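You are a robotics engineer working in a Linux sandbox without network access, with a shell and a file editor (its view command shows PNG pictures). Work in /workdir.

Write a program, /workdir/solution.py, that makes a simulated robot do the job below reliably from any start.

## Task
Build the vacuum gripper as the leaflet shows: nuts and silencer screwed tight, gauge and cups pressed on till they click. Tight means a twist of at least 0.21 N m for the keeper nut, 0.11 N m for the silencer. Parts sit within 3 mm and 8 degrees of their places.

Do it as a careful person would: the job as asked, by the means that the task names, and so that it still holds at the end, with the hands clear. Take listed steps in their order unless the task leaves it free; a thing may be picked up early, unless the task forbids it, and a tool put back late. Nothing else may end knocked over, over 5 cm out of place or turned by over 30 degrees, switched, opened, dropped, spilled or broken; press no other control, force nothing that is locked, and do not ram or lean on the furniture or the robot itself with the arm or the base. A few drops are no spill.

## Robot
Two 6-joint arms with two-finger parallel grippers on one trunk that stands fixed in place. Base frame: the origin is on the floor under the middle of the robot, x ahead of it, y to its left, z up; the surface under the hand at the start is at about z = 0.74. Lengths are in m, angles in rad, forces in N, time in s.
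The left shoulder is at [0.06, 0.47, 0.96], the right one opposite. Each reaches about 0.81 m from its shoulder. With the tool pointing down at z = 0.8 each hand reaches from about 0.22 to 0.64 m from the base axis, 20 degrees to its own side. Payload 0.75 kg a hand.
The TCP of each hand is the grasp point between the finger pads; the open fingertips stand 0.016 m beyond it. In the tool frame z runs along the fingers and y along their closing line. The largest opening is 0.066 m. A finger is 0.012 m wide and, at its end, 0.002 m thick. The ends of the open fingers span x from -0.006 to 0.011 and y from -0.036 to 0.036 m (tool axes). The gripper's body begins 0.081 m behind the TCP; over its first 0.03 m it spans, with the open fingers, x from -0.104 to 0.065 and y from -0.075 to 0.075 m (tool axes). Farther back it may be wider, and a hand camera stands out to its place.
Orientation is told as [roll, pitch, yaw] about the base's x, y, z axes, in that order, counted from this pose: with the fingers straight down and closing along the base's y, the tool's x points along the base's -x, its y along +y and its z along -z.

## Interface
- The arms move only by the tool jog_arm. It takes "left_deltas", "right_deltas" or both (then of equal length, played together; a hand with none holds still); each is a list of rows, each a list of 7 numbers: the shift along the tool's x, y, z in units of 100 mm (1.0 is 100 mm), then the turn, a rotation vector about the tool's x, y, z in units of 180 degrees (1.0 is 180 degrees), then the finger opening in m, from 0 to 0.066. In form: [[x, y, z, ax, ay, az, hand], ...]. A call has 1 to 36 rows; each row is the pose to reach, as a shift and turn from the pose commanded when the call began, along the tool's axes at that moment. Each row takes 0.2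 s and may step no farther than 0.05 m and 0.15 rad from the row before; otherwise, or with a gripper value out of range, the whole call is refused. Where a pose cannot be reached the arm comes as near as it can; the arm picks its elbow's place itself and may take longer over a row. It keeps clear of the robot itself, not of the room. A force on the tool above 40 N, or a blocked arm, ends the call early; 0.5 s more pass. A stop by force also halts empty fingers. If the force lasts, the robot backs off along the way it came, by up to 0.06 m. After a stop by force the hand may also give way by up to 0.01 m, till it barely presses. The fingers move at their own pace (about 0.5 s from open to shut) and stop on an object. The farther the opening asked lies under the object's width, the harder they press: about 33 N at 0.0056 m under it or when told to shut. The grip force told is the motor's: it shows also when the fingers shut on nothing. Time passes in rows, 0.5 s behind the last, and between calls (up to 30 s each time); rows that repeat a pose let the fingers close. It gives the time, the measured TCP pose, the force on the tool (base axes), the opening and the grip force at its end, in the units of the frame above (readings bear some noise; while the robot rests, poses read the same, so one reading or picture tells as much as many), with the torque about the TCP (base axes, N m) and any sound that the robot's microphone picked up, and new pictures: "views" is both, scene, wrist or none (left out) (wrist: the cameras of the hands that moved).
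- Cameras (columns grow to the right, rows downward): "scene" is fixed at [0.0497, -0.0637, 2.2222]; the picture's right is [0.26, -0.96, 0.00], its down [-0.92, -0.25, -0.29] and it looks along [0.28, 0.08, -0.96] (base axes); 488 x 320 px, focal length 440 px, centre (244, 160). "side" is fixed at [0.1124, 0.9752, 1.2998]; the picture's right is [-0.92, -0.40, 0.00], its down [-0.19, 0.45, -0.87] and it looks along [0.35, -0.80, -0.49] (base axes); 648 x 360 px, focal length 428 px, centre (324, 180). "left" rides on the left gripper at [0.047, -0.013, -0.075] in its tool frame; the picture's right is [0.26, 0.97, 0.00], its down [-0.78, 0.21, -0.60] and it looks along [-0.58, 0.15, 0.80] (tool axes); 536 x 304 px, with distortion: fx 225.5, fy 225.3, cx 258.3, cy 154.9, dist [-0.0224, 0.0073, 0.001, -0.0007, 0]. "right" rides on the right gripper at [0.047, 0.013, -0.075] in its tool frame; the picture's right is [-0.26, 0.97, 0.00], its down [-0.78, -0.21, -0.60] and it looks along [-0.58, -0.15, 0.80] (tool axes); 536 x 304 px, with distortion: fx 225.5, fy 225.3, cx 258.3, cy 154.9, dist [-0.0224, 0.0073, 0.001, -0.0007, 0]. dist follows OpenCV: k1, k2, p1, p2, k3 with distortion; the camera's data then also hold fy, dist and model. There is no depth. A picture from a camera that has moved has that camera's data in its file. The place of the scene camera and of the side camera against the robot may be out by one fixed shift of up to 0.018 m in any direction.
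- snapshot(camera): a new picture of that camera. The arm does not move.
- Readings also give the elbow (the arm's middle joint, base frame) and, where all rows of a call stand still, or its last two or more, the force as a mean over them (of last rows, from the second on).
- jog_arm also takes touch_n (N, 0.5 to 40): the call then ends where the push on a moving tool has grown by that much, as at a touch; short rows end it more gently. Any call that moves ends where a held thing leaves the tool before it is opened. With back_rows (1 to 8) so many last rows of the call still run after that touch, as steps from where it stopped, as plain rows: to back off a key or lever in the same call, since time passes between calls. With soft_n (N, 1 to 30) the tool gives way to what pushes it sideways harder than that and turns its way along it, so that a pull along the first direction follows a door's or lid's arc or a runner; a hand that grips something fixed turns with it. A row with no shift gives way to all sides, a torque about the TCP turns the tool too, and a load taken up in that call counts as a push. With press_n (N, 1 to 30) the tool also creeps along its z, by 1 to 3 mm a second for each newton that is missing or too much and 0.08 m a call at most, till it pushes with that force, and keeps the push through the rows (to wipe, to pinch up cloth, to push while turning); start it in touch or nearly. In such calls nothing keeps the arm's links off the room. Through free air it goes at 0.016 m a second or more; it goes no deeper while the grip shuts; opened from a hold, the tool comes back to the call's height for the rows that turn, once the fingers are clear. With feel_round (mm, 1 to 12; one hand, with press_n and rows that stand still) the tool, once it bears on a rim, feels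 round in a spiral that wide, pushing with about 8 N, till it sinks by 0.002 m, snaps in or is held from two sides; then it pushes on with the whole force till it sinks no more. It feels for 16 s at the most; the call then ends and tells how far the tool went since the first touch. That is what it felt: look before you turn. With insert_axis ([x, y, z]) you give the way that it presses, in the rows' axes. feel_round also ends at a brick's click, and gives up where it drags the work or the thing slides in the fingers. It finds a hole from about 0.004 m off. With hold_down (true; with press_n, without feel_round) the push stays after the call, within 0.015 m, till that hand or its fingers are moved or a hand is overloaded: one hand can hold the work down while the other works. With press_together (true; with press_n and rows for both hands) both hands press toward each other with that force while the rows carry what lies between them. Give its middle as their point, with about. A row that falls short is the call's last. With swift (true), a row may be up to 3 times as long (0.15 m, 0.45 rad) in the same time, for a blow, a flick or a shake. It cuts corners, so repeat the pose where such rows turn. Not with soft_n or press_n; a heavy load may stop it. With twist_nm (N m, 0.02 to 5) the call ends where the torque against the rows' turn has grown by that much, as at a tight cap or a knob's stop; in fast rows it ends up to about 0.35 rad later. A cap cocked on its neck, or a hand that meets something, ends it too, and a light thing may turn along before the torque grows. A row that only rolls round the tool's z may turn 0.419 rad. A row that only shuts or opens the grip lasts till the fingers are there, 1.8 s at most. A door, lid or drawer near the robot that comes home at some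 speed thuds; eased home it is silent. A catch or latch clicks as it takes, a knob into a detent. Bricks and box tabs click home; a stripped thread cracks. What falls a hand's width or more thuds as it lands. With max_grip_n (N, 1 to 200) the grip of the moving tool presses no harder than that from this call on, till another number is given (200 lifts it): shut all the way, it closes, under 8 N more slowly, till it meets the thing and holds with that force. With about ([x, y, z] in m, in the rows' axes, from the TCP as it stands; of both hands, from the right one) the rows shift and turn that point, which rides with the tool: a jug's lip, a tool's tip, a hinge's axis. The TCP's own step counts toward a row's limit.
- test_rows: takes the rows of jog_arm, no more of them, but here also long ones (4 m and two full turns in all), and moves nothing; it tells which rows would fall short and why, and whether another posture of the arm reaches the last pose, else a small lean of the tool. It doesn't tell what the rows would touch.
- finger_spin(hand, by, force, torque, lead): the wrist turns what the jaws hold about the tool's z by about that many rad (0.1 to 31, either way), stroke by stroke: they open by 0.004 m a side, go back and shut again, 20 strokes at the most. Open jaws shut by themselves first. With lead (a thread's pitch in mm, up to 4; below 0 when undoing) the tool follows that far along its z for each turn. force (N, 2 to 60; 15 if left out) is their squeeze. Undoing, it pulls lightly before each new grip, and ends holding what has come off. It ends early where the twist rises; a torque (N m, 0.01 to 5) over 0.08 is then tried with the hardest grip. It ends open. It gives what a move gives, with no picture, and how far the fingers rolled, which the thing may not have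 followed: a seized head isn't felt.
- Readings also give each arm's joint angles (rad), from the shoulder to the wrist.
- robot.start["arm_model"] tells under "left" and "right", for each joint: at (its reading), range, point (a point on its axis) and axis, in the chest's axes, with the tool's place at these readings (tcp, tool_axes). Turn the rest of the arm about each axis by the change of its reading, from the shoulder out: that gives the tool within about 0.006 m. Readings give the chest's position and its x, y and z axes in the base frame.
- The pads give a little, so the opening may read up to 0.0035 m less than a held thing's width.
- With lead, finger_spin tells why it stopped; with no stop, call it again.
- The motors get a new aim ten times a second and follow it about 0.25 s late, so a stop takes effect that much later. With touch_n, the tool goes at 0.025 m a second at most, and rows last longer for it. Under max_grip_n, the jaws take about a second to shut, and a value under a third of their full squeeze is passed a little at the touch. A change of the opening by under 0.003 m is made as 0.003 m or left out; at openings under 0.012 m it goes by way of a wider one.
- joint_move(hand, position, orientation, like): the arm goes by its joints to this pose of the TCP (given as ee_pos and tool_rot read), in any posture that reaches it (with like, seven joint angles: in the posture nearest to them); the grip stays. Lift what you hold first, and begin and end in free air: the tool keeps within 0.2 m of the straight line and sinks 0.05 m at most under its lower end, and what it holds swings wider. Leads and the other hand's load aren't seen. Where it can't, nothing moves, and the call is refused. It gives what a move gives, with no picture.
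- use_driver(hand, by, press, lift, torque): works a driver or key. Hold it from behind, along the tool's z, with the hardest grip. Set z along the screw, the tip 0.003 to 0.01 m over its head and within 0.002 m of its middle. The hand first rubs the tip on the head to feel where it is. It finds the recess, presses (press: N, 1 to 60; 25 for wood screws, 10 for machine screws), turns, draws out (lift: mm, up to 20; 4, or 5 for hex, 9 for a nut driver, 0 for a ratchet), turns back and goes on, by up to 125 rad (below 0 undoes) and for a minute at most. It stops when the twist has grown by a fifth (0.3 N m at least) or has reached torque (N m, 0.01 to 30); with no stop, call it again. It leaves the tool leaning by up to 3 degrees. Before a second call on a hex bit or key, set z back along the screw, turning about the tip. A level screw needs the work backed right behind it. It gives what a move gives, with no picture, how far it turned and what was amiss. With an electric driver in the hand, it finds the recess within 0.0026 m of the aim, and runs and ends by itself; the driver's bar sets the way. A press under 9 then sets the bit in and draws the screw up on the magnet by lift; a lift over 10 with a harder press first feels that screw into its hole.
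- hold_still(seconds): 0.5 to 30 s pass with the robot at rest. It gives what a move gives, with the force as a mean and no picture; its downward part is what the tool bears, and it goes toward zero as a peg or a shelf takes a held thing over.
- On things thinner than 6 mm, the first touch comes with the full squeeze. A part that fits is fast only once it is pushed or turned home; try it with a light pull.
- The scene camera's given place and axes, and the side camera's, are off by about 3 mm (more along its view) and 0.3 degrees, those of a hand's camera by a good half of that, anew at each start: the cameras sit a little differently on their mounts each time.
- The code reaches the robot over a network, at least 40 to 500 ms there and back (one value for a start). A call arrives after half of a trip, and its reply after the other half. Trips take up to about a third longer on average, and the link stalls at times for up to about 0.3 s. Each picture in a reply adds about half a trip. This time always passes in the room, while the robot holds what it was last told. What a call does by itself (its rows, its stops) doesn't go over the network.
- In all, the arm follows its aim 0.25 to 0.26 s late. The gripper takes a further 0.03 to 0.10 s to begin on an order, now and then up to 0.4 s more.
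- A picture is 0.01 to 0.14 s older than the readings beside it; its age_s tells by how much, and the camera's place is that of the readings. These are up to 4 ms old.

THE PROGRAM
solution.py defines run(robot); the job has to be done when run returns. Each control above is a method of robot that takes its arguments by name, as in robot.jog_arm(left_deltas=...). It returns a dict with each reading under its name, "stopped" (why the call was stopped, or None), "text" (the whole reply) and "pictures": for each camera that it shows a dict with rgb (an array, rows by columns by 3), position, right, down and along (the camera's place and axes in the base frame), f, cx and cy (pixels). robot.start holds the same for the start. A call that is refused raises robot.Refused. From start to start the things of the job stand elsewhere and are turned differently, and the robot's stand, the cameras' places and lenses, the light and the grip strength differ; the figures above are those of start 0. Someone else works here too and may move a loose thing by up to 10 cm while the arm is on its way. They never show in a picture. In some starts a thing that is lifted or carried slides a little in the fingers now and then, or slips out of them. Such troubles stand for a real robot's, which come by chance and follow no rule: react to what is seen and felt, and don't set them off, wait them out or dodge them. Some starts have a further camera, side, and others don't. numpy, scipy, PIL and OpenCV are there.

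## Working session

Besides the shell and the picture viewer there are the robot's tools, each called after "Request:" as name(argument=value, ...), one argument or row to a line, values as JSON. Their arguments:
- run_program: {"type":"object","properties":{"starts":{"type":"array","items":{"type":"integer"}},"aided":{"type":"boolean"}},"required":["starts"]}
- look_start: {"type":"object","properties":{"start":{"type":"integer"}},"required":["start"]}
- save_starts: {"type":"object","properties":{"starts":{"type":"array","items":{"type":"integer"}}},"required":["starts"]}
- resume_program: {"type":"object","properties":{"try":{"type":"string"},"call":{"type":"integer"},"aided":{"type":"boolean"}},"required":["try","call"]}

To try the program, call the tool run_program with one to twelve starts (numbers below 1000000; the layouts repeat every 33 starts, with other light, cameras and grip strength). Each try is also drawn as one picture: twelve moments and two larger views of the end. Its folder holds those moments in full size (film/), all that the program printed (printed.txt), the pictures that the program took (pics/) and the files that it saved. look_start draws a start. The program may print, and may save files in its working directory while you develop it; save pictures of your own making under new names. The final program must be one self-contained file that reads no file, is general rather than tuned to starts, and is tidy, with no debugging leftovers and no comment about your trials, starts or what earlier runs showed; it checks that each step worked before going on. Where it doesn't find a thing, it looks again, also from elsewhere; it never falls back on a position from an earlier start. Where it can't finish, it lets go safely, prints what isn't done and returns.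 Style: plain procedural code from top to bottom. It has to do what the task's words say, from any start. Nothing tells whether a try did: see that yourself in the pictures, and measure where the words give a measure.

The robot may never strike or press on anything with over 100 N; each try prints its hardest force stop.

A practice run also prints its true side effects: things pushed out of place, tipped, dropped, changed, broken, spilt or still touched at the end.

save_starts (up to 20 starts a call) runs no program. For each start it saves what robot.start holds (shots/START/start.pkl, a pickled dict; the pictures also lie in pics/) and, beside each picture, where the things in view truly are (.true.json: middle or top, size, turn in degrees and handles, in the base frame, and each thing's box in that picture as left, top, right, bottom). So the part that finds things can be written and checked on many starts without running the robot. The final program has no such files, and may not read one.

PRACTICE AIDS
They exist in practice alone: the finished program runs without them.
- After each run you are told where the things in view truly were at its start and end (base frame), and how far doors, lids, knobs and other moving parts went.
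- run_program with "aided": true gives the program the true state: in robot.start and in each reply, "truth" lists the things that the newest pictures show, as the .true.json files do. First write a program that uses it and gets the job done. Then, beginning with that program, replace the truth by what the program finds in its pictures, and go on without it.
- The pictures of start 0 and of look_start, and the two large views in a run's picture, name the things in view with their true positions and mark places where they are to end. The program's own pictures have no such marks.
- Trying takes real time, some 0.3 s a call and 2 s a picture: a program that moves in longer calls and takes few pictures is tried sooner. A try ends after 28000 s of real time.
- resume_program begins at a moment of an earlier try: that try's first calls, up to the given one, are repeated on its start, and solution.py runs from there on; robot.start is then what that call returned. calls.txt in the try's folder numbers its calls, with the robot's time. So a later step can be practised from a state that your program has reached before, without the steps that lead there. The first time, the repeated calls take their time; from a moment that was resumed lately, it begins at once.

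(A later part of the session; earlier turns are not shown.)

```bash
cd /workdir && sed -n 1290,1690p solution.py
```

```text
    _, labels, stats, _ = cv2.connectedComponentsWithStats(cv2.dilate(blue, np.ones((7, 7))))
    top = grid[(labels == 1 + np.argmax(stats[1:, cv2.CC_STAT_AREA])) & (blue > 0)]
    top = np.vstack([top, top[top[:, 0] < 0.215] * [0, 1, 1] + [0.17, 0, 0]])
    world["table"] = cv2.approxPolyDP(cv2.convexHull(np.float32(top[:, :2])), 0.004, True)[:, 0].astype(float)


def find_plate(view):
    """The plate's pose as the scene camera has it, or None. Its ends are told apart by the brass: a nipple at one, a ring at the other."""
    back, fits = inverse(view["T"]), []
    spread = spread_in(back[:3, :3], [0.005, 0.005, 0.008], [0, 0, 0.05])
    circle = 0.0115 * np.array([about_z(a)[:, 0] for a in np.arange(12) * math.pi / 6])
    for _, T in seek(view, MANIFOLD, [0.45, 0.0], 0.5, 3)[:2]:
        for half_turn in (0, math.pi):
            found = fit(view, PLATE, back @ pose([*T[:2, 3], PLATE_TOP], T[:3, :3] @ about_z(half_turn)), spread, (), 4)
            if found and found["match"] > 0.3:
                T = view["T"] @ found["T"]
                ends = [sample(view["rgb"], pixels(view, apply(found["T"], size * circle + [0, y, 0.006]))).mean(0) @ [1, 0, -1]
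                        for y in (0.118, -0.118) for size in (0.25, 1)]
                fits.append((found["count"] * (1 + 0.3 * np.sign(np.dot(ends, [1, -1, -1, 1]))), T))
    return max(fits, key=lambda f: f[0])[1] if fits else None


def find_furniture(view):
    """Notes the robot's stand, the leaflet, which leans back from its front edge, and the rail."""
    world["furniture"], world["covers"] = [block(pose(np.zeros(3)), 0.173, 0.6, 0, 0.885)], []
    grid = level_grid([0.5, 0.0], 0.8) + 0.012 * UP
    things = np.uint8((from_above(view, SHADE["any"], grid) > 0.6) & (inset(grid) > 0.01))
    things = cv2.morphologyEx(cv2.medianBlur(things, 5), cv2.MORPH_OPEN, np.ones((31, 21)))
    count, labels, stats, _ = cv2.connectedComponentsWithStats(things)
    if count > 1:
        sheet = grid[labels == 1 + np.argmax(stats[1:, cv2.CC_STAT_AREA])]
        edge = np.array([sheet[sheet[:, 1] == y][0] for y in np.unique(sheet[:, 1])])
        lines = [(about_z(a), x) for a in np.arange(-0.7, 0.7, 0.01) for x in (edge @ about_z(a))[::5, 0]]
        R, x = max(lines, key=lambda line: np.exp(-((edge @ line[0][:, 0] - line[1]) / 0.004) ** 2).sum())
        along = (edge @ R)[abs(edge @ R[:, 0] - x) < 0.008, 1]
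        front, half = pose(R @ [x, (along.min() + along.max()) / 2, TABLE], R), np.ptp(along) / 2 + 0.002
        world["furniture"] += [block(front @ at_mm(96 + 13 * k, 0), 0.1, half + 0.006, 0, TABLE + 0.0225 * (k + 1)) for k in range(14)]
        wedge = [(x, y, z) for y in (-half, half) for x, z in ((-0.002, 0), (0.155, 0.27), (0.25, 0))]
        world["covers"].append((apply(front, wedge), SHADE))
    cover_furniture(view)
    for score, T in seek(view, RAIL, [0.45, 0.0], 0.75, 3)[:1]:
        if score > 0.3:
            world["furniture"].append(block(T, 0.023, 0.103, 0, TABLE + 0.022))
            world["covers"].append((apply(T, RAIL["corners"] * [1.15, 1.03, 1]), ["grey", "white"]))


def loose_parts(kind):
    held = [arm["held"] for arm in world["arms"]]
    return [part for part in world["parts"] if part["kind"] is kind and not part["built"] and all(part is not other for other in held)]


def middle_of(part):
    return apply(part["T"], part["kind"]["height"] / 2 * UP)


def noted(record, kind, T):
    """How often a place near T is noted for this kind."""
    return sum(other is kind and np.linalg.norm(T[:2, 3] - point[:2]) < 0.025 for other, point in world[record])


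def give_up_place(part):
    """Takes note that a part is not where it was thought to be."""
    world["empty"].append((part["kind"], middle_of(part)))
    part.update(hint=middle_of(part), T=None, seen=False)


def cover_furniture(view):
    for points, materials in world["covers"]:
        cover(view, points, materials)
    for y in (118, -118):
        cover(view, apply(world["plate"] @ at_mm(0, y), box_corners(13, 13, 0, 10)), ["bronze", "orange"])


def cover_parts(view):
    for part in world["parts"]:
        if part["T"] is not None:
            cover(view, apply(part["T"], part["kind"]["corners"]))


def survey_scene(view):
    """Finds the loose parts in the scene camera's picture, but keeps what a hand's camera saw where the picture bears it out."""
    cover(view, apply(shifted(world["plate"], (TABLE - PLATE_TOP) * UP), MANIFOLD["corners"]), ["grey", "white", "black", "any"])
    find_furniture(view)
    cover_furniture(view)
    for part in world["parts"]:
        if part["T"] is None or part["built"]:
            continue
        if floor_under(middle_of(part)) > TABLE:
            part["seen"] = False
        elif not part["seen"] or colour_fit(view, part["kind"], part["T"], 0.005)[0] < 0.2:
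            part.update(hint=middle_of(part), T=None, seen=False)
    cover_parts(view)
    for kind in KINDS.values():
        for least in (0.45, 0.25) if sum(other is kind for other, _ in world["empty"]) < 2 else ():
            survey_kind(view, kind, least)


def survey_kind(view, kind, least):
    """Gives the lost parts of a kind the places where the scene camera's picture shows their colours with at least this score."""
    lost = [part for part in loose_parts(kind) if part["T"] is None]
    for _, T in seek(view, kind, [0.45, 0.0], 0.75, len(lost) + 4) if lost else ():
        score, T = colour_fit(view, kind, T)
        near = min(np.linalg.norm(T[:2, 3] - arm["shoulder"][:2]) for arm in world["arms"]) < 0.8
        likely = not noted("empty", kind, T) and (kind["name"] in world["handled"] or floor_under(T[:3, 3]) == TABLE)
        if lost and score > least and near and likely:
            if not kind["round"]:
                spread = spread_in(view["T"][:3, :3].T, [0.004, 0.004, 0], [0, 0, 0.08])
                found = fit(view, kind["model"], inverse(view["T"]) @ T, spread)
                T = view["T"] @ found["T"] if found else T
            lost.sort(key=lambda part: -np.linalg.norm(part.get("hint", UP)[:2] - T[:2, 3]))
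            lost.pop().update(T=T, seen=False)
            cover(view, apply(T, kind["corners"]))


def loose_bodies(view, skip=None):
    """The loose parts near the camera, which may hide things from it."""
    near = [part for part in world["parts"] if part["T"] is not None and not part["built"] and part is not skip
            and np.linalg.norm((part["T"] - view["T"])[:3, 3]) < 0.25]
    return [(shape, inverse(view["T"]) @ part["T"] @ local) for part in near for shape, local in part["kind"]["model"]]


def sight_part(view, part, guesses, doubt):
    """Fits a loose part to a hand's picture near each guess of its pose; gives the best fit, with its pose under 'place', or None."""
    kind, back, fits = part["kind"], inverse(view["T"]), []
    for T in guesses:
        on_plate = floor_under(T[:3, 3]) > TABLE
        yaw = 0 if kind["round"] and abs(T[2, 2]) > 0.95 else (40 if kind["round"] else 10) * doubt
        spread = spread_in(back[:3, :3], [doubt, doubt, 0.004 if on_plate else 0.0015], [0.025 if on_plate else 0.004] * 2 + [yaw])
        fixed = [(shape, back @ world["plate"] @ local) for shape, local in world["built"]]
        found = fit(view, kind["model"], back @ T, spread, fixed + loose_bodies(view, part), 4)
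        if found:
            place = view["T"] @ found["T"]
            fits.append(dict(found, place=place, colour=colour_fit(view, kind, place)[0]))
    found = max(fits, key=lambda f: f["match"] + 0.5 * f["colour"] - 0.005 * f["surprise"], default=None)
    least = 0.45 if found and upright(found["place"]) else 0.52
    return found if found and found["match"] > least and found["count"] > 12 and found["match"] + 0.5 * found["colour"] > 0.6 else None


def clash(kind, T, other):
    """Whether a part of this kind at T would take the room of another."""
    gap = np.linalg.norm((apply(T, kind["height"] / 2 * UP) - middle_of(other))[:2])
    return gap < 0.3 * (kind["width"] + other["kind"]["width"]) + 0.003


def recognise(view, part, centre, radius):
    """Looks for a part around centre in a hand's picture, however it lies, and notes its pose; gives whether it was found."""
    kind = part["kind"]
    others = [other for other in world["parts"] if other is not part and other["T"] is not None]
    sure = [other for other in others if other["kind"] is kind or (other["seen"] and not other["built"])]
    cover_furniture(view)
    guesses = [T for T in [part["T"]] if T is not None] + [T for score, T in seek(view, kind, centre, radius, 5) if score > 0.12][:20]
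    for x, y in dict(STEPS)[kind["name"]]:
        seat = world["plate"] @ at_mm(x, y, kind["seat"])
        if np.linalg.norm(seat[:2, 3] - centre[:2]) < radius:
            guesses = [shifted(seat, height * UP) for height in np.arange(0, kind["entry"] + 0.002, 0.009)] + guesses
    guesses = [T for T in guesses if noted("felt wrong", kind, T) < 2 and not any(clash(kind, T, other) for other in sure)]
    found = sight_part(view, part, guesses[:12], 0.007)
    if found:
        part.update(T=found["place"], seen=True)
        for other in others:
            if not other["built"] and not other["seen"] and clash(kind, part["T"], other):
                other["T"] = None
    return bool(found)


def look_at(point, distance, twist):
    """A picture of point from a hand's camera, from the side that twist asks for; None where no arm gets there."""
    skin, rows, options = hand_skin(OPEN), blocks(), []
    for arm in world["arms"]:
        for heading in np.linspace(-1.2, 1.2, 7):
            for lean in (-0.3, -0.1, 0.1, 0.3, 0.5):
                R = hand_axes(bearing(arm, point) + heading, lean)
                T = pose(point - R @ apply(arm["mount"], distance * UP), R)
                if strain(arm, T) < math.inf and clearance(T, skin, rows) > 0.015:
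                    options.append((strain(arm, T) + abs(heading - twist) + 2 * (lean + 0.2) ** 2 + 0.5 * parked(arm), arm, T))
    if not options:
        return None
    _, arm, T = min(options, key=lambda option: option[0])
    make_way(arm)
    arm["grip"] = OPEN
    travel(arm, solve(arm, T))
    view = look(arm)
    if floor_under(point) > TABLE:
        sight_plate(view, loose_bodies(view))
    return view


def inspect(part):
    """Looks closely at where a part is thought to be, from several sides if need be."""
    point = middle_of(part)
    for distance, twist in ((0.17, 0.0), (0.2, 1.2), (0.2, -1.2)):
        view = look_at(point, distance, twist)
        if view and recognise(view, part, point, 0.04):
            return
    give_up_place(part)


def sweep(kind):
    """Looks for the lost parts of a kind with the hands' cameras: where they last were, and then all over the table."""
    places = [np.array([x, y, TABLE]) for y in np.arange(-0.45, 0.6, 0.18) for x in (0.3, 0.47, 0.64)]
    lost = [part for part in loose_parts(kind) if part["T"] is None]
    hints = [part["hint"] for part in lost if "hint" in part]
    stops = [(np.array([*hint[:2], floor_under(hint)]), twist) for hint in hints for twist in (0.0, 1.0, -1.0)]
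    near = stops[0][0] if stops else world["plate"][:3, 3]
    stops += [(place, 0.0) for place in sorted(places, key=lambda place: np.linalg.norm(place - near)) if inset(place) > 0]
    for point, twist in stops:
        view = look_at(point, 0.24, twist) if lost else None
        while view and lost and recognise(view, lost[-1], point, 0.14):
            lost.pop()


def survey(kind):
    """Looks over the table with the arms out of the way, and makes sure of the parts of this kind."""
    make_way()
    view = take_picture("scene")
    view["T"] = shifted(view["T"], world["shift"])
    survey_scene(view)
    sweep(kind)
    cover_parts(view)
    survey_kind(view, kind, 0.45)


# --------------------------------------------------------- taking and placing

def sight_held(view):
    """Fits the held part to the picture, first as it was gripped and then as if it had slid, and notes how it lies."""
    arm = view["arm"]
    back, kind = inverse(arm["mount"]), arm["held"]["kind"]
    T, fits = back @ arm["in hand"], []
    for shift, angle, tries in ((0.0007, 0.005, 0), (0.0025, 0.06, 3), (0.005, 0.15, 4)):
        if len(fits) < 2 or max(f["match"] if f else 0 for f in fits) < 0.45:
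            spread = spread_in(back[:3, :3], [shift, 0.0008, shift], [0.004, angle, 0.004])
            spread[:3] += np.cross(spread[3:].T, T[:3, 3] - apply(back, GRIP)).T
            fits.append(fit(view, kind["model"], T, spread, (), tries))
    found = max(zip(fits, (0, 0.12, 0.15)), key=lambda f: f[0]["match"] - f[1] if f[0] else 0)[0]
    if found and found["match"] > 0.42:
        arm["in hand"] = arm["mount"] @ found["T"]
        return found
    return None


def held_pose(arm):
    return hand_pose(arm) @ arm["in hand"]


def steer(arm, T, tip, slack):
    """Brings the tool's point tip to its place under T, and turns the tool only where it is off by more than slack."""
    here = hand_pose(arm)
    if apart(here, T)[1] > slack and solve(arm, T) is not None:
        return move(arm, [solve(arm, T)], 0.06)
    return slide(arm, apply(T, tip) - apply(here, tip), tip, rest=1)


def approach(arm, part, frame, grip, shut=False):
    """Brings the hand to a part by sight, open round it unless shut."""
    kind, back = part["kind"], inverse(grip)
    make_way(arm)
    part["T"], arm["grip"] = frame, 0.0 if shut else min(OPEN, span(kind, grip) + 0.02)
    travel(arm, raised(arm, frame @ back, (frame @ back)[2, 3] + 0.045))
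    rise, doubt = 0.045, 0.005
    for _ in range(7):
        view = look(arm)
        found = sight_part(view, part, [part["T"]], doubt)
        if found:
            part.update(T=found["place"], seen=True)
        elif rise:
            recognise(view, part, part["T"][:3, 3], 0.03) or give_up_place(part)
            raise Trouble("the %s is not as it was seen" % kind["name"])
        goal, doubt = part["T"] @ back, 0.001
        moved = apart(goal, frame @ back)[0]
        if moved > 0.03 or (moved > 0.012 and stance_cost(arm, goal, hand_skin(arm["grip"]), blocks(part), 0.03) == math.inf):
            raise Trouble("the %s has moved" % kind["name"])
        miss, askew = apply(goal, GRIP) - apply(hand_pose(arm), GRIP), apart(hand_pose(arm), goal)[1]
        if np.linalg.norm(miss) < 0.0013:
            break
        if rise < 0.04 or askew < 0.05:
            rise = 0.018 if rise > 0.04 else 0.0
        steer(arm, shifted(goal, rise * UP), GRIP, 0.05 if rise > 0.04 else 1)


def close_on(arm, part):
    """Shuts the fingers, which square the part between them."""
    kind, lies = part["kind"], inverse(hand_pose(arm)) @ part["T"]
    set_grip(arm, 0)
    if arm["opening"] > span(kind, lies) + 0.001:
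        set_grip(arm, 0, 3)
    if not -0.004 < arm["opening"] - span(kind, lies) < 0.002:
        part["seen"] = False
        if arm["opening"] > 0.01:
            world["felt wrong"].append((kind, middle_of(part)))
            give_up_place(part)
        raise Trouble("the fingers did not close on the %s" % kind["name"])
    lies, axis = inverse(hand_pose(arm)) @ part["T"], 2 * by_its_ends(lies)
    R, pinch = turn(np.cross(lies[:3, axis], [0, np.sign(lies[1, axis]), 0])) @ lies[:3, :3], apply(inverse(lies), GRIP)
    pinch[axis] = kind["height"] / 2 if axis else 0.0
    arm["in hand"] = pose(GRIP - R @ pinch, R)
    arm["held"], arm["hold"] = part, arm["opening"]
    part.update(T=None, fast=False)
    world["handled"].add(kind["name"])


def take(carry):
    """Grips a loose part as planned and lifts it."""
    arm, part = carry["arm"], carry["part"]
    approach(arm, part, carry["from"], carry["grip"])
    close_on(arm, part)
    slide(arm, 0.03 * UP, GRIP, 0.06)
    sight_held(look(arm))


def tow(carry):
    """Hooks the shut fingers into a bar's hole and draws it over the table."""
    arm, part = carry["arm"], carry["part"]
    approach(arm, part, carry["from"], carry["grip"], True)
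    part.update(T=towed(part["T"], carry["tow"])[-1], seen=False)
    slide(arm, carry["tow"], GRIP, 0.04, rest=1)
    slide(arm, -0.003 * unit(carry["tow"]), GRIP, rest=1)
    slide(arm, 0.04 * UP, GRIP, 0.06)
    inspect(part)


def let_go(arm, T, margin):
    """Opens the hand on the part at T and rises from it."""
    part, arm["held"] = arm["held"], None
    part.update(T=T, seen=False)
    set_grip(arm, arm["opening"] + margin + 0.001)
    anchor(arm)
    slide(arm, 0.03 * UP, GRIP, 0.06)


def set_down(arm, frame):
    """Puts the held part on the table, as frame has it."""
    part = arm["held"]
    corners = part["kind"]["corners"]
    above = frame @ inverse(arm["in hand"])
    travel(arm, raised(arm, above, above[2, 3] + 0.02))
    sight_held(look(arm))
    if apart(held_pose(arm), frame)[1] > 0.06:
        steer(arm, shifted(frame, 0.02 * UP) @ inverse(arm["in hand"]), GRIP, 0)
    for clear, speed, free in ((0.004, 0.03, True), (-0.003, 0.015, False)):
        lowest = min(apply(held_pose(arm), corners)[:, 2].min(), apply(hand_pose(arm), hand_skin(arm["opening"]))[:, 2].min() + 0.002)
        slide(arm, free * (frame - held_pose(arm))[:3, 3] * [1, 1, 0] + (TABLE + clear - lowest) * UP, GRIP, speed, rest=1, free=free)
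    T = shifted(frame, (held_pose(arm) - frame)[:3, 3] * [1, 1, 0])
    let_go(arm, T, 0.012)
    view = look(arm)
    found = sight_part(view, part, [T], 0.003)
    if found:
        part.update(T=found["place"], seen=True)
    elif not recognise(view, part, T[:3, 3], 0.08):
        give_up_place(part)


def put_away(arm):
    """Sets the held part down at the best free place, as near to upright as the hand can turn it."""
    part, grips = arm["held"], [(0.0, arm["in hand"])]
    kind, rows = part["kind"], blocks()
    for rests in (kind["rests"][:1], kind["rests"][1:]):
        spots = [spot @ rest for spot in free_spots(part, [arm], 8) for rest in rests]
        puts = [put for spot in spots for put in stances(arm, kind, spot, grips, 0.012, rows).values()]
        if puts:
            return set_down(arm, min(puts, key=lambda put: put[0] + 3 * np.linalg.norm((put[1] - hand_pose(arm))[:2, 3]))[1])
    T = held_pose(arm)
    spot = min(free_spots(part, [arm], 8), key=lambda spot: np.linalg.norm((spot - T)[:2, 3]))
    R = about_z(bearing(arm, spot[:3, 3]) - bearing(arm, T[:3, 3])) @ T[:3, :3]
    return set_down(arm, pose(spot[:3, 3] - UP * (kind["corners"] @ R[2]).min(), R))


def recover():
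    """Frees the hands after a trouble, and looks after what was lost over the plate."""
    for arm in world["arms"]:
        part, arm["held"] = arm["held"], None
        if part and set_grip(arm, 0, 3) and arm["opening"] > 0.004:
            arm["held"], arm["hold"] = part, arm["opening"]
            put_away(arm)
        elif part:
            part.update(T=None, seen=False, hint=held_pose(arm)[:3, 3])
        elif arm["grip"] == 0:
            set_grip(arm, arm["opening"] + 0.014)
        if not parked(arm) and hand_pose(arm)[2, 3] < TRAVEL:
            slide(arm, 0.03 * UP, GRIP, 0.06, free=False)
            anchor(arm)
        if part and part["T"] is None and floor_under(part["hint"]) > TABLE:
            part["T"] = pose([*part["hint"][:2], floor_under(part["hint"])])
            inspect(part)


# ------------------------------------------------------- pushing and screwing

PUSH = {"loose": 8, "tight": 16, "snap": 24, "thread": 4}
PITCH = {"nut": 0.00125, "silencer": 0.0015}
TWIST = {"nut": 0.3, "silencer": 0.2}
SWAY = 0.0025 * np.array([(1, 0, 0), (-1, 0, 0), (0, 1, 0), (0, -1, 0), (0, 0, 0)])


def offer(arm, local):
    """Looks at the held part and the plate; gives the part's pose, the pose that it is to have, and whether both were seen."""
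    view, kind = look(arm), arm["held"]["kind"]
    held = sight_held(view)
    T = inverse(arm["mount"]) @ arm["in hand"]
    found = sight_plate(view, [(shape, T @ place) for shape, place in kind["model"]] + loose_bodies(view))
    goal, T = held_pose(arm) @ inverse(view["T"] @ T) @ world["plate"] @ local, held_pose(arm)
```

```bash
cd /workdir && sed -n 1690,2070p solution.py
```

```text
    goal, T = held_pose(arm) @ inverse(view["T"] @ T) @ world["plate"] @ local, held_pose(arm)
    if kind["round"]:
        goal = goal @ pose(np.zeros(3), about_z(yaw_of(inverse(goal) @ T)))
    return T, goal, np.array([bool(held), bool(found)])


def line_up(arm, frame):
    """Brings the held part to just above where it enters its seat, frame; gives the tool's pose for the part when home."""
    kind, local = arm["held"]["kind"], inverse(world["plate"]) @ frame
    rise, slack = (0.018, 0.035) if kind["round"] else (0.028, 0.012)
    travel(arm, solve(arm, shifted(frame, (kind["entry"] + rise) * UP) @ inverse(arm["in hand"])))
    sightings = np.zeros(2)
    for k in range(10):
        T, goal, seen = offer(arm, local)
        sightings += seen
        if k > 0 and not sightings.all():
            raise Trouble("the %s is not seen" % ("plate" if sightings[0] else kind["name"]))
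        if k > 2 and (T - goal)[2, 3] > kind["entry"] + rise + 0.007:
            raise Trouble("the %s is held up over its place" % kind["name"])
        if rise < 0.004 and np.linalg.norm((goal - T)[:2, 3]) < 0.0005 + 0.0001 * max(0, k - 4):
            break
        turning = k < 6 and apart(T, goal)[1] > slack * (1 if rise > 0.01 and k < 3 else 2.5)
        rise = max(rise, 0.012) if turning else 0.008 if rise > 0.01 else 0.003
        steer(arm, shifted(goal, (kind["entry"] + rise) * UP) @ inverse(arm["in hand"]), arm["in hand"][:3, 3], 0 if turning else 1)
    return shifted(hand_pose(arm), (goal - held_pose(arm))[:3, 3])


def height_over(arm, home):
    return apply(hand_pose(arm), GRIP)[2] - apply(home, GRIP)[2]


def press(arm, home, force, limit, depth, sways=0):
    """Sinks along the upright line through the tool's pose home, pushing from force up to limit (N) where it is held up,
    till it is depth below home or clicks; then eases off. Up to sways times it sways to all sides, which frees a part jammed askew."""
    trim, height, still, world["heard"] = np.zeros(3), height_over(arm, home), 0, ""
    swayed, off = math.inf, (apply(hand_pose(arm), GRIP) - apply(home, GRIP)) * [1, 1, 0]
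    for _ in range(40):
        trim = np.clip(trim - 0.5 * off, -0.003, 0.003)
        T = shifted(home, (height - 0.0015) * UP + trim)
        if still and sways and (height < swayed - 0.0005 or height > 0.002):
            sways, swayed, still = sways - 1, height, -1
            reply = bear(arm, [shifted(T, d) for d in np.repeat(SWAY, 2, 0)], 0.85 * force)
        else:
            reply = bear(arm, [T], force)
        sunk, height = height - height_over(arm, home), height_over(arm, home)
        off = (apply(hand_pose(arm), GRIP) - apply(home, GRIP)) * [1, 1, 0]
        still = still + 1 if sunk < 0.0004 and force >= limit else 0
        if reply["stopped"] or height < -depth or still > 1 or clicked() or np.linalg.norm(off) > (0.005 if force > 9 else 0.008):
            break
        force = min(limit, force + float(np.clip(2.5 - 1000 * sunk, -1, 2.5)) + 0.1 * force * (sunk < 0.0004))
    if not reply["stopped"] and limit > 5:
        bear(arm, [shifted(home, height * UP)] * 2, -1)


def clicked():
    return "snap" in world["heard"] or "click" in world["heard"]


def push_in(arm, home):
    """Pushes the held part as far home as the grip allows, or to where its thread begins; gives whether it went in."""
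    part, foot = arm["held"], arm["in hand"][:3, 3]
    joint, entry = part["kind"]["joint"], part["kind"]["entry"]
    last = {"loose": 0.002, "thread": 0.009}.get(joint, entry - 0.003)
    for height in (max(entry - 0.007, last), last):
        if height_over(arm, home) > height + 0.002:
            slide(arm, (height - height_over(arm, home)) * UP, foot, 0.02, rest=1, free=False)
            if joint in ("loose", "thread") and height_over(arm, home) > height + 0.004:
                break
    press(arm, home, 3.0, PUSH[joint], {"tight": -0.001, "loose": 0.0}.get(joint, 0.002))
    part["fast"] = clicked()
    return part["fast"] or height_over(arm, home) < last + 0.001 * (joint == "loose")


def push_top(arm, part, local):
    """From just above a part that stands in its seat, pushes it home with the shut fingertips on its top."""
    kind, seat = part["kind"], world["plate"] @ local
    tip = np.array([0.0025 - 0.006 * np.clip(hand_pose(arm)[2, 0] / 0.15, -1, 1), 0, 0.016])
    set_grip(arm, 0)
    slide(arm, apply(part["T"], (kind["height"] + 0.002) * UP) - apply(hand_pose(arm), tip), tip, rest=1)
    home = shifted(hand_pose(arm), apply(seat, kind["height"] * UP) - apply(hand_pose(arm), tip))
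    press(arm, home, 4.0, {"loose": 10, "tight": 27, "snap": 31}[kind["joint"]], 0.007, 4)
    part["fast"] = clicked() or abs(height_over(arm, home)) < 0.0035
    if part["fast"] and kind["joint"] == "snap" and not clicked():
        print("The %s is down, but no click was heard." % kind["name"])
    part["T"] = shifted(seat, max(0.0, height_over(arm, home)) * UP)
    anchor(arm)
    slide(arm, 0.015 * UP, GRIP, 0.06)
    set_grip(arm, kind["width"] + 0.02)
    sight_seated(arm, part, local)


def swing(arm, T, axis, angle, sink=0.0, pace=0.135, **options):
    """Turns the tool from T about the upright through axis while it sinks."""
    n = int(abs(angle) / pace) + 2
    steps = np.minimum(np.minimum(np.arange(n) + 0.6, n - np.arange(n) - 0.4), 1)
    path = [solve(arm, nudged(T, s * np.array([0, 0, -sink, 0, 0, angle]), axis)) for s in np.cumsum(steps) / steps.sum()]
    return follow(arm, [q for q in path if q is not None] or [arm["q"] + arm["offsets"]], **options)


def seen_height(arm):
    """How high the hand's camera sees the held part over the plate; nan where the plate is not seen."""
    view, T = look(arm), inverse(arm["mount"]) @ arm["in hand"]
    found = fit_plate(view, [(shape, T @ place) for shape, place in arm["held"]["kind"]["model"]] + loose_bodies(view))
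    return (inverse(found["T"]) @ T)[2, 3] if found else math.nan


def start_thread(arm, home, seat):
    """Gives the held part a first turn on its thread; gives whether it then withstands a light pull."""
    kind = arm["held"]["kind"]
    arc = arc_of(arm, kind, seat, arm["in hand"], blocks())[0]
    start, axis = shifted(home, height_over(arm, home) * UP), (home @ arm["in hand"])[:3, 3]
    swing(arm, start, axis, -arc, pace=0.1, free=False, push=4, twist_nm=TWIST[kind["name"]])
    T, before = hand_pose(arm), seen_height(arm)
    bear(arm, [shifted(T, 0.006 * UP)] * 3, 0)
    return not (height_over(arm, T) > 0.0025 and seen_height(arm) > before + 0.0032)


def draw_out(arm, home):
    """Lifts the held part off its seat; gives whether it came along."""
    try:
        slide(arm, (arm["held"]["kind"]["entry"] + 0.012 - height_over(arm, home)) * UP, GRIP, 0.04)
    except Trouble:
        return False
    return True


def seat_held(arm, seat):
    """Brings the held part into its seat and lets it go there."""
    part = arm["held"]
    kind, local = part["kind"], inverse(world["plate"]) @ seat
    for attempt in range(3):
        seat = world["plate"] @ local
        put = seat_stances(arm, kind, seat, [(0.0, arm["in hand"])], blocks()).get(0)
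        if not put:
            raise Trouble("the %s cannot be seated as it lies in the hand" % kind["name"])
        home = line_up(arm, put[1])
        went_in, height = push_in(arm, home), height_over(arm, home)
        if went_in and (kind["joint"] != "thread" or start_thread(arm, home, seat) or attempt == 2):
            break
        if not draw_out(arm, home):
            break
    else:
        raise Trouble("the %s does not go into its place" % kind["name"])
    let_go(arm, shifted(world["plate"] @ local, max(0.0, height) * UP), 0.008)
    if sight_seated(arm, part, local) and kind["joint"] in ("tight", "snap") and on_seat(part, seat) and not part["fast"]:
        push_top(arm, part, local)


def sight_seated(arm, part, local):
    """Looks at a part just let go on its seat, from elsewhere too if need be; gives whether the hand is still above it."""
    view = look(arm)
    sight_plate(view, loose_bodies(view))
    found = sight_part(view, part, [part["T"], world["plate"] @ local], 0.001)
    if found:
        part.update(T=found["place"], seen=True)
    else:
        inspect(part)
    return bool(found)


def on_seat(part, seat):
    """Whether a part stands over its seat, no higher than where it enters."""
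    if part["T"] is None or not upright(part["T"]):
        return False
    x, y, z = apply(inverse(seat), part["T"][:3, 3])
    square = part["kind"]["round"] or abs(math.sin(yaw_of(part["T"]) - yaw_of(seat))) < 0.05
    return square and math.hypot(x, y) < 0.003 and -0.004 < z < part["kind"]["entry"] + 0.003


def is_home(part, seat, slack):
    return on_seat(part, seat) and part["T"][2, 3] < seat[2, 3] + slack and (part["kind"]["joint"] == "loose" or part["fast"])


def push_again(part, seat):
    """Comes back to a part that stands too high in its seat, and pushes on its top."""
    kind, local, rows = part["kind"], inverse(world["plate"]) @ seat, blocks(part)
    grips = [(lean ** 2, grip_at([0, 0, kind["height"] + 0.01], lean)) for lean in LEANS]
    gets = [stances(arm, kind, seat, grips, -kind["width"], rows) for arm in world["arms"]]
    plan = cheapest(best_carry(arm, grips, get, get) for arm, get in zip(world["arms"], gets))
    if plan:
        approach(plan["arm"], part, pose(part["T"][:3, 3], plan["from"][:3, :3]), plan["grip"] @ at_mm(0, 0, -12))
        push_top(plan["arm"], part, local)


def screw_tight(part, seat):
    """Turns a part on its thread, stroke by stroke, till it stops two strokes in a row; gives whether it is down and tight."""
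    kind, rows = part["kind"], blocks(part)
    pitch, twist = PITCH[kind["name"]] / (2 * math.pi), TWIST[kind["name"]]
    options = [(*arc_of(arm, kind, seat, grip, rows), cost + 0.5 * parked(arm), arm, grip)
               for arm in world["arms"] for cost, grip in grips_of(kind)]
    arc, frame, _, arm, grip = max(options, key=lambda option: option[0] - option[2] if option[0] else -math.inf)
    if not arc:
        return False
    approach(arm, part, pose(part["T"][:3, 3], frame[:3, :3]), grip)
    tool_at = lambda angle: pose(part["T"][:3, 3], about_z(-angle) @ frame[:3, :3]) @ inverse(grip)
    easiest = min(np.arange(0, max(arc - 0.5, 0.01), 0.1), key=lambda angle: strain(arm, tool_at(angle + 0.25)))
    first, begin, total, looked, seated, stops = part["T"][2, 3], 0.0, 0.0, 0.0, 0.0, 0
    while total < 50:
        start, arm["grip"] = hand_pose(arm), 0.0
        stroke, pace = (min(arc, 0.5), 0.05) if stops else (arc, 0.135)
        reply = swing(arm, start, part["T"][:3, 3], -stroke, pitch * stroke, pace, free=False, push=2, wait=1 + stops, twist_nm=twist)
        turned = (yaw_of(start) - yaw_of(hand_pose(arm)) + 0.5) % (2 * math.pi) - 0.5
        gripped = abs(arm["opening"] - kind["width"]) < 0.005
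        stops = stops + 1 if "torque" in (reply["stopped"] or "") else 0
        total += max(turned, 0.4)
        part["T"][2, 3] = max(seat[2, 3], part["T"][2, 3] - pitch * turned)
        arm["grip"] = kind["width"] + 0.016
        if reply["stopped"]:
            set_grip(arm, arm["grip"])
            anchor(arm)
            slide(arm, apply(part["T"], [0, 0, kind["hold"]]) - apply(hand_pose(arm), GRIP), GRIP, rest=1)
        end, begin = begin + turned, easiest if stops else 0.0
        swing(arm, tool_at(end), part["T"][:3, 3], end - begin, wait=1)
        if total > looked + 3 or stops or not gripped:
            found = sight_part(look(arm), part, [part["T"]], 0.001)
            if found:
                part["T"][:3, 3] += 0.6 * (found["place"] - part["T"])[:3, 3]
                seated += (total - looked) * (part["T"][2, 3] < seat[2, 3] + 0.0007)
            elif not gripped:
                give_up_place(part)
                raise Trouble("the %s came off" % kind["name"])
            looked = total
        down = part["T"][2, 3] < seat[2, 3] + 0.0022
        if (stops > 1 and down) or stops > 3 or seated > 14 or (total > 16 and not down and part["T"][2, 3] > first - 0.0012):
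            break
        miss = apply(part["T"], [0, 0, kind["hold"]]) - apply(hand_pose(arm), GRIP)
        if np.linalg.norm(miss) > (0.0015 if stops else 0.003):
            slide(arm, miss, GRIP, rest=1)
    slide(arm, 0.03 * UP, GRIP, 0.06)
    if down and stops < 2 and seated > 14:
        print("The %s is down and as tight as the fingers can turn it." % kind["name"])
    return down and (stops > 1 or seated > 14)


# ------------------------------------------------------------------- the job

PLATE_VIEWS = [(-0.02, 0.03, 0.19, 0.0, 0.0), (0.0, 0.08, 0.09, 0.1, 0.9), (0.0, -0.03, 0.09, 0.3, -0.3), (-0.01, 0.09, 0.07, -0.1, -0.7)]


def learn(arm):
    """Looks at the plate from several sides, which tells how far the arm's readings are off; gives whether they agreed."""
    make_way(arm)
    for height in (0.0, 0.04, -0.02):
        seen, skin, rows = 0, hand_skin(OPEN), blocks()
        for x, y, z, lean, twist in PLATE_VIEWS:
            point = world["plate"][:3, 3] + [x, y * arm["side"], max(0.07, z + height)]
            inward = unit((arm["shoulder"] - point) * [1, 1, 0])
            poses = (pose(point + back * inward, hand_axes(bearing(arm, point) + twist * arm["side"], tilt))
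                     for back in np.arange(0, 0.3, 0.02) for tilt in np.arange(lean, 0.46, 0.05))
            T = next((T for T in poses if stance_cost(arm, T, skin, rows, 0.03) < 1.8), None)
            if T is not None:
                travel(arm, solve(arm, T))
                found = sight_plate(look(arm), tries=6)
                seen += bool(found)
        arm["learnt"] = seen > 2
        if arm["learnt"]:
            return True
        world["sightings"] = [sighting for sighting in world["sightings"] if sighting[0] is not arm]
        calibrate()
    return False


def get_ready(robot):
    """Finds the table and the plate, and sets both arms and the scene camera true by the plate."""
    world.update(robot=robot, arms=[make_arm(name, robot.start) for name in ("left", "right")], heard="", built=list(PLATE),
                 sightings=[], errors=np.zeros(len(DOUBT)), doubt=np.diag(DOUBT ** 2), empty=[], handled=set(), leeway=0.0)
    world["parts"] = [{"kind": kind, "T": None, "seen": False, "fast": False, "built": False}
                      for kind in KINDS.values() for _ in range(kind["count"])]
    for arm in world["arms"]:
        move(arm, [raised(arm, hand_pose(arm), 0.97), PARK])
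    for _ in range(3):
        view = take_picture("scene")
        find_table(view)
        plate = find_plate(view)
        if plate is not None:
            break
    else:
        raise Trouble("the plate is not found")
    view["T"] = shifted(view["T"], (PLATE_TOP - plate[2, 3]) * UP)
    world["plate"] = world["plate guess"] = pose([*plate[:2, 3], PLATE_TOP], plate[:3, :3])
    survey_scene(view)
    if not all(learn(arm) for arm in world["arms"]):
        raise Trouble("a hand's camera does not find the plate")
    world["shift"] = (world["plate"] - plate)[:3, 3]


def next_carry(kind, seat):
    """What to carry next toward this seat: a part that lies on the plate comes first; fallen ones and those hard to reach come last."""
    loose = [part for part in loose_parts(kind) if part["T"] is not None]
    in_the_way = [part for part in loose if floor_under(middle_of(part)) > TABLE][:1]
    loose = in_the_way or loose
    standing = [part for part in loose if upright(part["T"])]
    carry = None if in_the_way else plan_ahead()
    if carry is None and standing:
        carry = plan_part(standing, seat)
    for part in loose:
        if carry is None and not part["seen"] and not upright(part["T"]):
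            inspect(part)
            return next_carry(kind, seat)
        if carry is None:
            carry = plan_righting(part) if not upright(part["T"]) else plan_nearer(part) if kind["round"] else plan_towing(part)
    return carry or next(filter(None, map(plan_clearing, loose)), None)


def work_on(kind, local, record):
    """Does the next thing needed for a seat on the plate; gives the part once it is home there."""
    seat = world["plate"] @ local
    part = next((part for part in loose_parts(kind) if on_seat(part, seat)), None)
    if part and not part["seen"]:
        inspect(part)
    elif part and kind["joint"] != "thread" and is_home(part, seat, 0.0029 if record["pushes"] else 0.002):
        return part
    elif part and record["pushes"] < 2:
        if kind["joint"] != "thread":
            push_again(part, seat)
        elif screw_tight(part, seat):
            return part
        record["pushes"] += 1
    else:
        carry, record["pushes"] = next_carry(kind, seat), 0
        if carry is None:
            world["leeway"] = 0.002 * min(record["misses"], 3)
            record["misses"] += 1
            for part in loose_parts(kind):
                if part["T"] is not None and not part["seen"]:
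                    inspect(part)
            raise Trouble("no %s is found that can be taken" % kind["name"])
        if "tow" in carry:
            tow(carry)
        elif carry["final"]:
            take(carry)
            seat_held(carry["arm"], seat)
        else:
            take(carry)
            set_down(carry["arm"], carry["to"])
    return None


def fill_seat(kind, local, look_round):
    """Fits a part of this kind at its place on the plate, with fresh starts after troubles; gives whether it is home."""
    record = {"pushes": 0, "misses": 0}
    world["empty"], world["felt wrong"], world["leeway"] = [], [], 0.0
    for _ in range(24):
        try:
            if look_round:
                recover()
                survey(kind)
            part, look_round = work_on(kind, local, record), any(part["T"] is None for part in loose_parts(kind))
            if part:
                part.update(T=world["plate"] @ local, built=True)
                world["built"] += [(shape, local @ place) for shape, place in kind["model"]]
                return True
        except (Trouble, world["robot"].Refused) as trouble:
            print("Trying again: %s." % trouble)
            look_round = True
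        if record["misses"] > 4:
            break
    return False


def clear_hands():
    for _ in range(3):
        try:
            recover()
            return make_way()
        except (Trouble, world["robot"].Refused) as trouble:
            print("While clearing the hands: %s." % trouble)


def run(robot):
    left = [(KINDS[name], x, y, k == 0) for name, places in STEPS for k, (x, y) in enumerate(places)]
    try:
        get_ready(robot)
    except (Trouble, robot.Refused) as trouble:
        print("Cannot begin: %s." % trouble)
    else:
        while left and fill_seat(left[0][0], at_mm(*left[0][1:3], left[0][0]["seat"]), left[0][3]):
            left.pop(0)
    if "furniture" in world:
        clear_hands()
    print("Not fitted: %s." % ", ".join(step[0]["name"] for step in left) if left else "The vacuum gripper is built.")
```

```bash
cd /workdir && cat runs/030_start408/printed.txt | head -12; ls runs/030_start408/pics | grep scene | grep png | tr '\n' ' '; echo; grep -n "" runs/030_start408/calls.txt | sed -n 1,5p; cat fake.py | head -120; cat ed.py; cat build.py
```

```text
Trying again: the stem is not as it was seen.
Trying again: the stem is not as it was seen.
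Trying again: no stem is found that can be taken.
Trying again: the stem is not as it was seen.
Trying again: the bar slipped.
Trying again: the plate is not seen.
Trying again: the plate is not seen.
Trying again: the plate is not seen.
Trying again: the plate is not seen.
Trying again: the plate is not seen.
Trying again: the plate is not seen.
Trying again: the plate is not seen.
000_scene.png 004_scene.png 030_scene.png 1012_scene.png 1036_scene.png 1062_scene.png 1086_scene.png 109_scene.png 1110_scene.png 1134_scene.png 1158_scene.png 1182_scene.png 1206_scene.png 1230_scene.png 1256_scene.png 1280_scene.png 1306_scene.png 1330_scene.png 1354_scene.png 1380_scene.png 1406_scene.png 1430_scene.png 1454_scene.png 358_scene.png 363_scene.png 394_scene.png 452_scene.png 485_scene.png 552_scene.png 609_scene.png 646_scene.png 670_scene.png 696_scene.png 857_scene.png 890_scene.png 914_scene.png 938_scene.png 964_scene.png 988_scene.png 
1:1 5.3 s jog_arm
2:2 9.6 s jog_arm
3:3 9.8 s snapshot
4:4 19.0 s jog_arm
5:5 19.2 s snapshot
"""a kinematic stand-in for control-flow tests: perfect arm, perception patched. python fake.py RUN START [fault rate] [seed]"""
import sys,os,numpy as np,math,time
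from dev import *
import core,dev
class Refused(Exception): pass
class Fake:
    Refused=Refused
    def __init__(s,run,n,rate,seed):
        L=load(run,n);s.start=L[0]['r'];s.scene=[e for e in L if e['call']=='snapshot' and 'scene' in e['r']['pictures']][0]['r']['pictures']['scene']
        s.A={h:core.make_arm(h,s.start) for h in('left','right')};s.t=0;s.op={h:0.066 for h in s.A};s.rate=rate;s.rng=np.random.default_rng(seed);s.turn=0
    def reply(s):
        r={'stopped':None,'text':'','time_s':s.t,'pictures':{}}
        for h,a in s.A.items():
            q=np.zeros(7);q[core.JOINTS]=a['q'];r.update({h+'_joint angles':q,h+'_opening':s.op[h],h+'_force':[0,0,0],h+'_ft_torque':[0,0,0],h+'_grasp_force':0})
        return r
    def jog_arm(s,left_deltas=None,right_deltas=None,**kw):
        out={}
        for h,rows in(('left',left_deltas),('right',right_deltas)):
            if rows is None: continue
            assert 1<=len(rows)<=36;a=s.A[h];T0=core.forward(a,a['command']);last=np.eye(4);W=[w for w in world['arms'] if w['name']==h][0];held=W['held']
            for r in rows:
                D=core.pose(np.array(r[:3])/10,core.turn(np.array(r[3:6])*math.pi));d,an=core.apart(last,D);assert d<=0.05 and an<=0.15 and 0<=r[6]<=0.066,(d,an,r);last=D
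                q=core.solve(a,T0@D);assert q is not None;a['command']=q;pl=0.9*core.friction(q);c=q+core.sag(q);new=np.clip(a['q'],c-pl,c+pl);s.t+=0.2
                if held:
                    F=forward(a,new)@W['in hand'];k=held['kind']
                    if floor_under(F[:3,3])>TABLE and F[2,3]<PLATE_TOP+(k['seat']/1000+0.005*(k['joint']=='thread')):
                        T=forward(a,new if 'twist_nm' in kw else a['q']);new=solve(a,shifted(T,UP*(PLATE_TOP+k['seat']/1000+0.005*(k['joint']=='thread')-(T@W['in hand'])[2,3])));out['heard']='snap'*(k['joint']=='snap' and s.rng.random()<0.5)
                elif r[6]==0 and not kw and s.op[h]==0:
                    T=forward(a,new);tip=apply(T,[0.006,0,0.016])
                    for p in world['parts']:
                        if p['T'] is not None and np.linalg.norm(p['T'][:2,3]-apply(forward(a,a['q']),[0.006,0,0.016])[:2])<0.008 and tip[2]<PLATE_TOP+p['kind']['seat']/1000+p['kind']['height']: T=forward(a,a['q']);new=solve(a,shifted(T,UP*(PLATE_TOP+p['kind']['seat']/1000+p['kind']['height']-apply(T,[0.006,0,0.016])[2])))
                a['q']=new
                if r[6]>0.004: s.op[h]=r[6]
                elif not held:
                    g=apply(forward(a,a['q']),GRIP);P=[p for p in world['parts'] if p['T'] is not None and np.linalg.norm(middle_of(p)-g)<0.05 and g[2]-0.004<apply(p['T'],p['kind']['corners'])[:,2].max()+0.002];P.sort(key=lambda p:np.linalg.norm(middle_of(p)-g))
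                    s.op[h]=P[0]['kind']['width']-0.001 if P else 0
            if held and s.rng.random()<s.rate/4: s.op[h]=0;out['stopped']='the thing left the tool'
            elif s.rng.random()<s.rate/10: out['stopped']='force';a['command']=a['q']-lag(a['q'],W['way'])
            if 'twist_nm' in kw and not held:
                s.turn+=1
                if s.turn>12: out['stopped']='the torque grew';a['command']=a['q']-lag(a['q'],W['way'])
            elif held: s.turn=0
        s.t+=0.7;return dict(s.reply(),**out)
    def snapshot(s,camera):
        s.t+=0.3;return {'pictures':{camera:s.scene if camera=='scene' else s.start['pictures'][camera]}}
if __name__=='__main__':
    os.makedirs('/tmp/sm',exist_ok=True);os.chdir('/tmp/sm');rate=float(sys.argv[3]) if len(sys.argv)>3 else 0
    F=Fake(sys.argv[1],int(sys.argv[2]),rate,int(sys.argv[4]) if len(sys.argv)>4 else 0);real=core.fit;SHOW[0]=False;realc=core.colour_fit
    def fit(view,model,T,spread,others=(),tries=3):
        if view['name']=='scene': return real(view,model,T,spread,others,tries)
        if F.rng.random()<rate: return None
        return dict(T=T,match=0.8,count=100,surprise=1,information=np.eye(6)*1e6,covariance=np.eye(6)*1e-8)
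    core.fit=fit;core.colour_fit=lambda view,kind,T,reach=0.0:realc(view,kind,T,reach) if view['name']=='scene' and not world['handled'] else (0.8,T)
    rs=core.survey_scene
    def survey_scene(view):
        if not world['sightings']: return rs(view)
        for p in world['parts']:
            if p['T'] is None:
                S=free_spots(p,world['arms'][:1] if F.rng.random()<0.5 else world['arms'][1:],6);R=p['kind']['rests'];p.update(T=S[F.rng.integers(len(S))]@R[F.rng.integers(len(R))],seen=False)
    core.survey_scene=survey_scene;fp=core.find_plate;core.find_plate=lambda v:None if world['sightings'] else fp(v)
    Logged.put=lambda s,*a:setattr(s,'n',s.n+1)
    dev_run(F)
def sub(f,a,b,n=1):
    f='/workdir/src/'+f if '/' not in f else f
    s=open(f).read();assert s.count(a)>=1,(f,a);assert n==0 or s.count(a)==1,('many',f,a);open(f,'w').write(s.replace(a,b))
def swap(f,name,text):
    """replace a whole top-level function"""
    import re
    f='/workdir/src/'+f;s=open(f).read();m=re.search(r'^def %s\(.*?(?=\n\n\n|\Z)'%name,s,re.S|re.M);assert m,name
    open(f,'w').write((s[:m.start()]+text.strip('\n')+s[m.end():]).rstrip('\n').replace('\n\n\n\n\n\n','\n\n\n')+'\n')
import glob,sys
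def build(dst='/workdir/core.py'):
    s='\n\n'.join(open(f).read().rstrip('\n')+'\n' for f in sorted(glob.glob('/workdir/src/*.py')))
    if dst.endswith('core.py'): s+='\n\n'+open('/workdir/hooks.py').read()
    else: s=''.join(l for l in s.splitlines(True) if not l.rstrip().endswith('# dev'))
    open(dst,'w').write(s)
if __name__=='__main__': build(*sys.argv[1:])
```

```bash
cd /workdir && cat rep.py | head -80; echo ------; cat mont.py; echo -----; cat sol_dev.py | head -120; echo ----; cat rc.py; ls src; grep -c "# dev" src/*.py
```

```text
"""summary of a run's notes"""
import sys,glob,re
for f in sorted(glob.glob('/workdir/runs/%s_start*/notes.txt'%sys.argv[1])):
    L=open(f).read().split('\n');out=[];last=[];cur=''
    for i,l in enumerate(L):
        n=re.search(r'#(\d+)',l);n=n[1] if n else ''
        if ' PLAN ' in l: cur=l.split('PLAN ')[1].split()[0][:3]
        for w in('NOT IN','TROUBLE','PLATE MOVED','DROPPED','GONE'):
            if w in l: out.append('%s#%s:%s'%(cur,n,l[l.index(w):][:44]))
        if ' STOP ' in l and 'torque' not in l: out.append('%s#%s:STOP%s'%(cur,n,l[l.index('):')+2:][:50] if '):' in l else l[-60:]))
        if 'SLID' in l:
            m=re.search(r'SLID \[(.*?)\]\[(.*?)\]',l)
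            if m and (max(abs(float(x)) for x in m[1].split())>3 or max(abs(float(x)) for x in m[2].split())>80): out.append('%s#%s:%s'%(cur,n,m[0]))
        if 'turned' in l: last.append(l)
        if 'BUILT nut' in l or 'BUILT silencer' in l:
            at=[x for x in L[:i] if '   at [' in x][-1]
            out.append('%s:t%s,Mz%s,z%s'%(l.split('BUILT ')[1][:3],re.search(r'total ([\d.]+)',last[-1])[1],'/'.join(re.search(r'M \[.*?, .*?, (.*?)\]',x)[1] for x in last[-2:]),re.search(r'at \[\S+ \S+ (\S+)\]',at)[1]));last=[]
        if ' TOP ' in l and cur in('gau','cup'): out.append('%s:%s'%(cur,l[l.index('TOP'):]))
    print(re.search(r'start(\d+)',f)[1],'snaps',sum('snap' in l or 'click' in l for l in L),' | '.join(out))
------
import cv2,numpy as np,sys
def mont(files,dst,cols,s=1,labels=None):
    ims=[]
    for i,f in enumerate(files):
        im=cv2.imread(f) if isinstance(f,str) else f
        if im is None: continue
        im=cv2.resize(im,None,fx=s,fy=s,interpolation=cv2.INTER_CUBIC) if s!=1 else im.copy()
        lab=labels[i] if labels else (f[-28:] if isinstance(f,str) else str(i))
        cv2.putText(im,lab,(3,14),cv2.FONT_HERSHEY_SIMPLEX,0.45,(0,255,255),1)
        ims.append(im)
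    h=max(i.shape[0] for i in ims);w=max(i.shape[1] for i in ims)
    rows=(len(ims)+cols-1)//cols
    M=np.zeros((rows*h,cols*w,3),np.uint8)
    for i,im in enumerate(ims):
        M[i//cols*h:i//cols*h+im.shape[0],i%cols*w:i%cols*w+im.shape[1]]=im
    cv2.imwrite(dst,M)
if __name__=='__main__':
    mont(sys.argv[4:],sys.argv[1],int(sys.argv[2]),float(sys.argv[3]))
-----
import sys
sys.path.insert(0,'/workdir')
from dev import dev_run
def run(robot): dev_run(robot,real=11000)
----
"""offline recognise test on logged wrist pictures"""
from sv import *
import copy
core.show=lambda *a:None
def restore(L,k):
    e=L[k];world['plate']=e['plate'];world['parts']=[dict(kind=KINDS[n],T=None if T is None else T.copy(),seen=sn,built=b,fast=f) for n,T,sn,b,f in e['parts']]
    world['built']=list(PLATE)+[(sh,inverse(e['plate'])@p['T']@pl) for p in world['parts'] if p['built'] for sh,pl in p['kind']['model']]
    j=k
    while 'left_joint angles' not in L[j]['r']: j-=1
    world['heard']='';world['felt wrong']=[];note_reply(L[j]['r'])
    for a in world['arms']:
        s=e['arms'][a['name']];a.update(offsets=s['offsets'],mount=s['mount'],command=s['command'],way=s['way'],held=None)
    cam=e['kw']['camera'];arm=[a for a in world['arms'] if a['name']==cam][0]
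    class R:
        def snapshot(s,camera): return e['r']
    world['robot']=R();return look(arm)
def cases(run,s):
    out=[];prev=''
    lines=open('/workdir/runs/%s_start%d/notes.txt'%(run,s)).read().split('\n')
    for a,b in zip(lines,lines[1:]):
        if ' PLAN ' in a and ' part ' in b: out.append((int(re.search(r'#(\d+)',b)[1])-1,b.split('part ')[1].split()[0],np.array(re.search(r'from \[(.*?)\]',a)[1].split(),float)/1000))
    return out
if __name__=='__main__':
  run=sys.argv[1];rng=np.random.default_rng(0)
  for s in map(int,sys.argv[2:]):
    survey_of(run,s);L=load(run,s);res=[]
    for k,name,p in cases(run,s)[::2]+([(768,'silencer',np.array([0.787,0.364,0.74]))] if (run,s)==('023',125) else []):
        v=restore(L,k);part=min([q for q in world['parts'] if q['kind']['name']==name and q['T'] is not None],key=lambda q:np.linalg.norm(q['T'][:3,3]-p))
        ref=sight_part(v,part,[part['T']],0.006);part['T']=shifted(part['T'],rng.normal(size=3)*[.01,.01,0]);t=time.time()
        ok=recognise(v,part,middle_of(part),0.04)
        res.append('%s:%s'%(name[:3],'none' if not ok else 'noref' if not ref else '%.0f%s'%(1000*np.linalg.norm((part['T']-ref['place'])[:3,3]),'' if upright(part['T']) else 'LYING'))+'/%.0fs'%(time.time()-t))
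    print(s,*res,flush=True)
def state(run,s,k):
    survey_of(run,s);L=load(run,s)
    k=max(j for j in range(min(k+1,len(L))) if L[j]['call']=='snapshot' and L[j]['kw']['camera']!='scene')
    return restore(L,k),L
a_base.py
b_shapes.py
c_edges.py
ca_colour.py
d_motion.py
e_calibrate.py
f_plan.py
g_survey.py
h_handle.py
i_fit.py
j_job.py
src/a_base.py:0
src/b_shapes.py:0
src/c_edges.py:0
src/ca_colour.py:0
src/d_motion.py:2
src/e_calibrate.py:1
src/f_plan.py:0
src/g_survey.py:5
src/h_handle.py:6
src/i_fit.py:12
src/j_job.py:5
```

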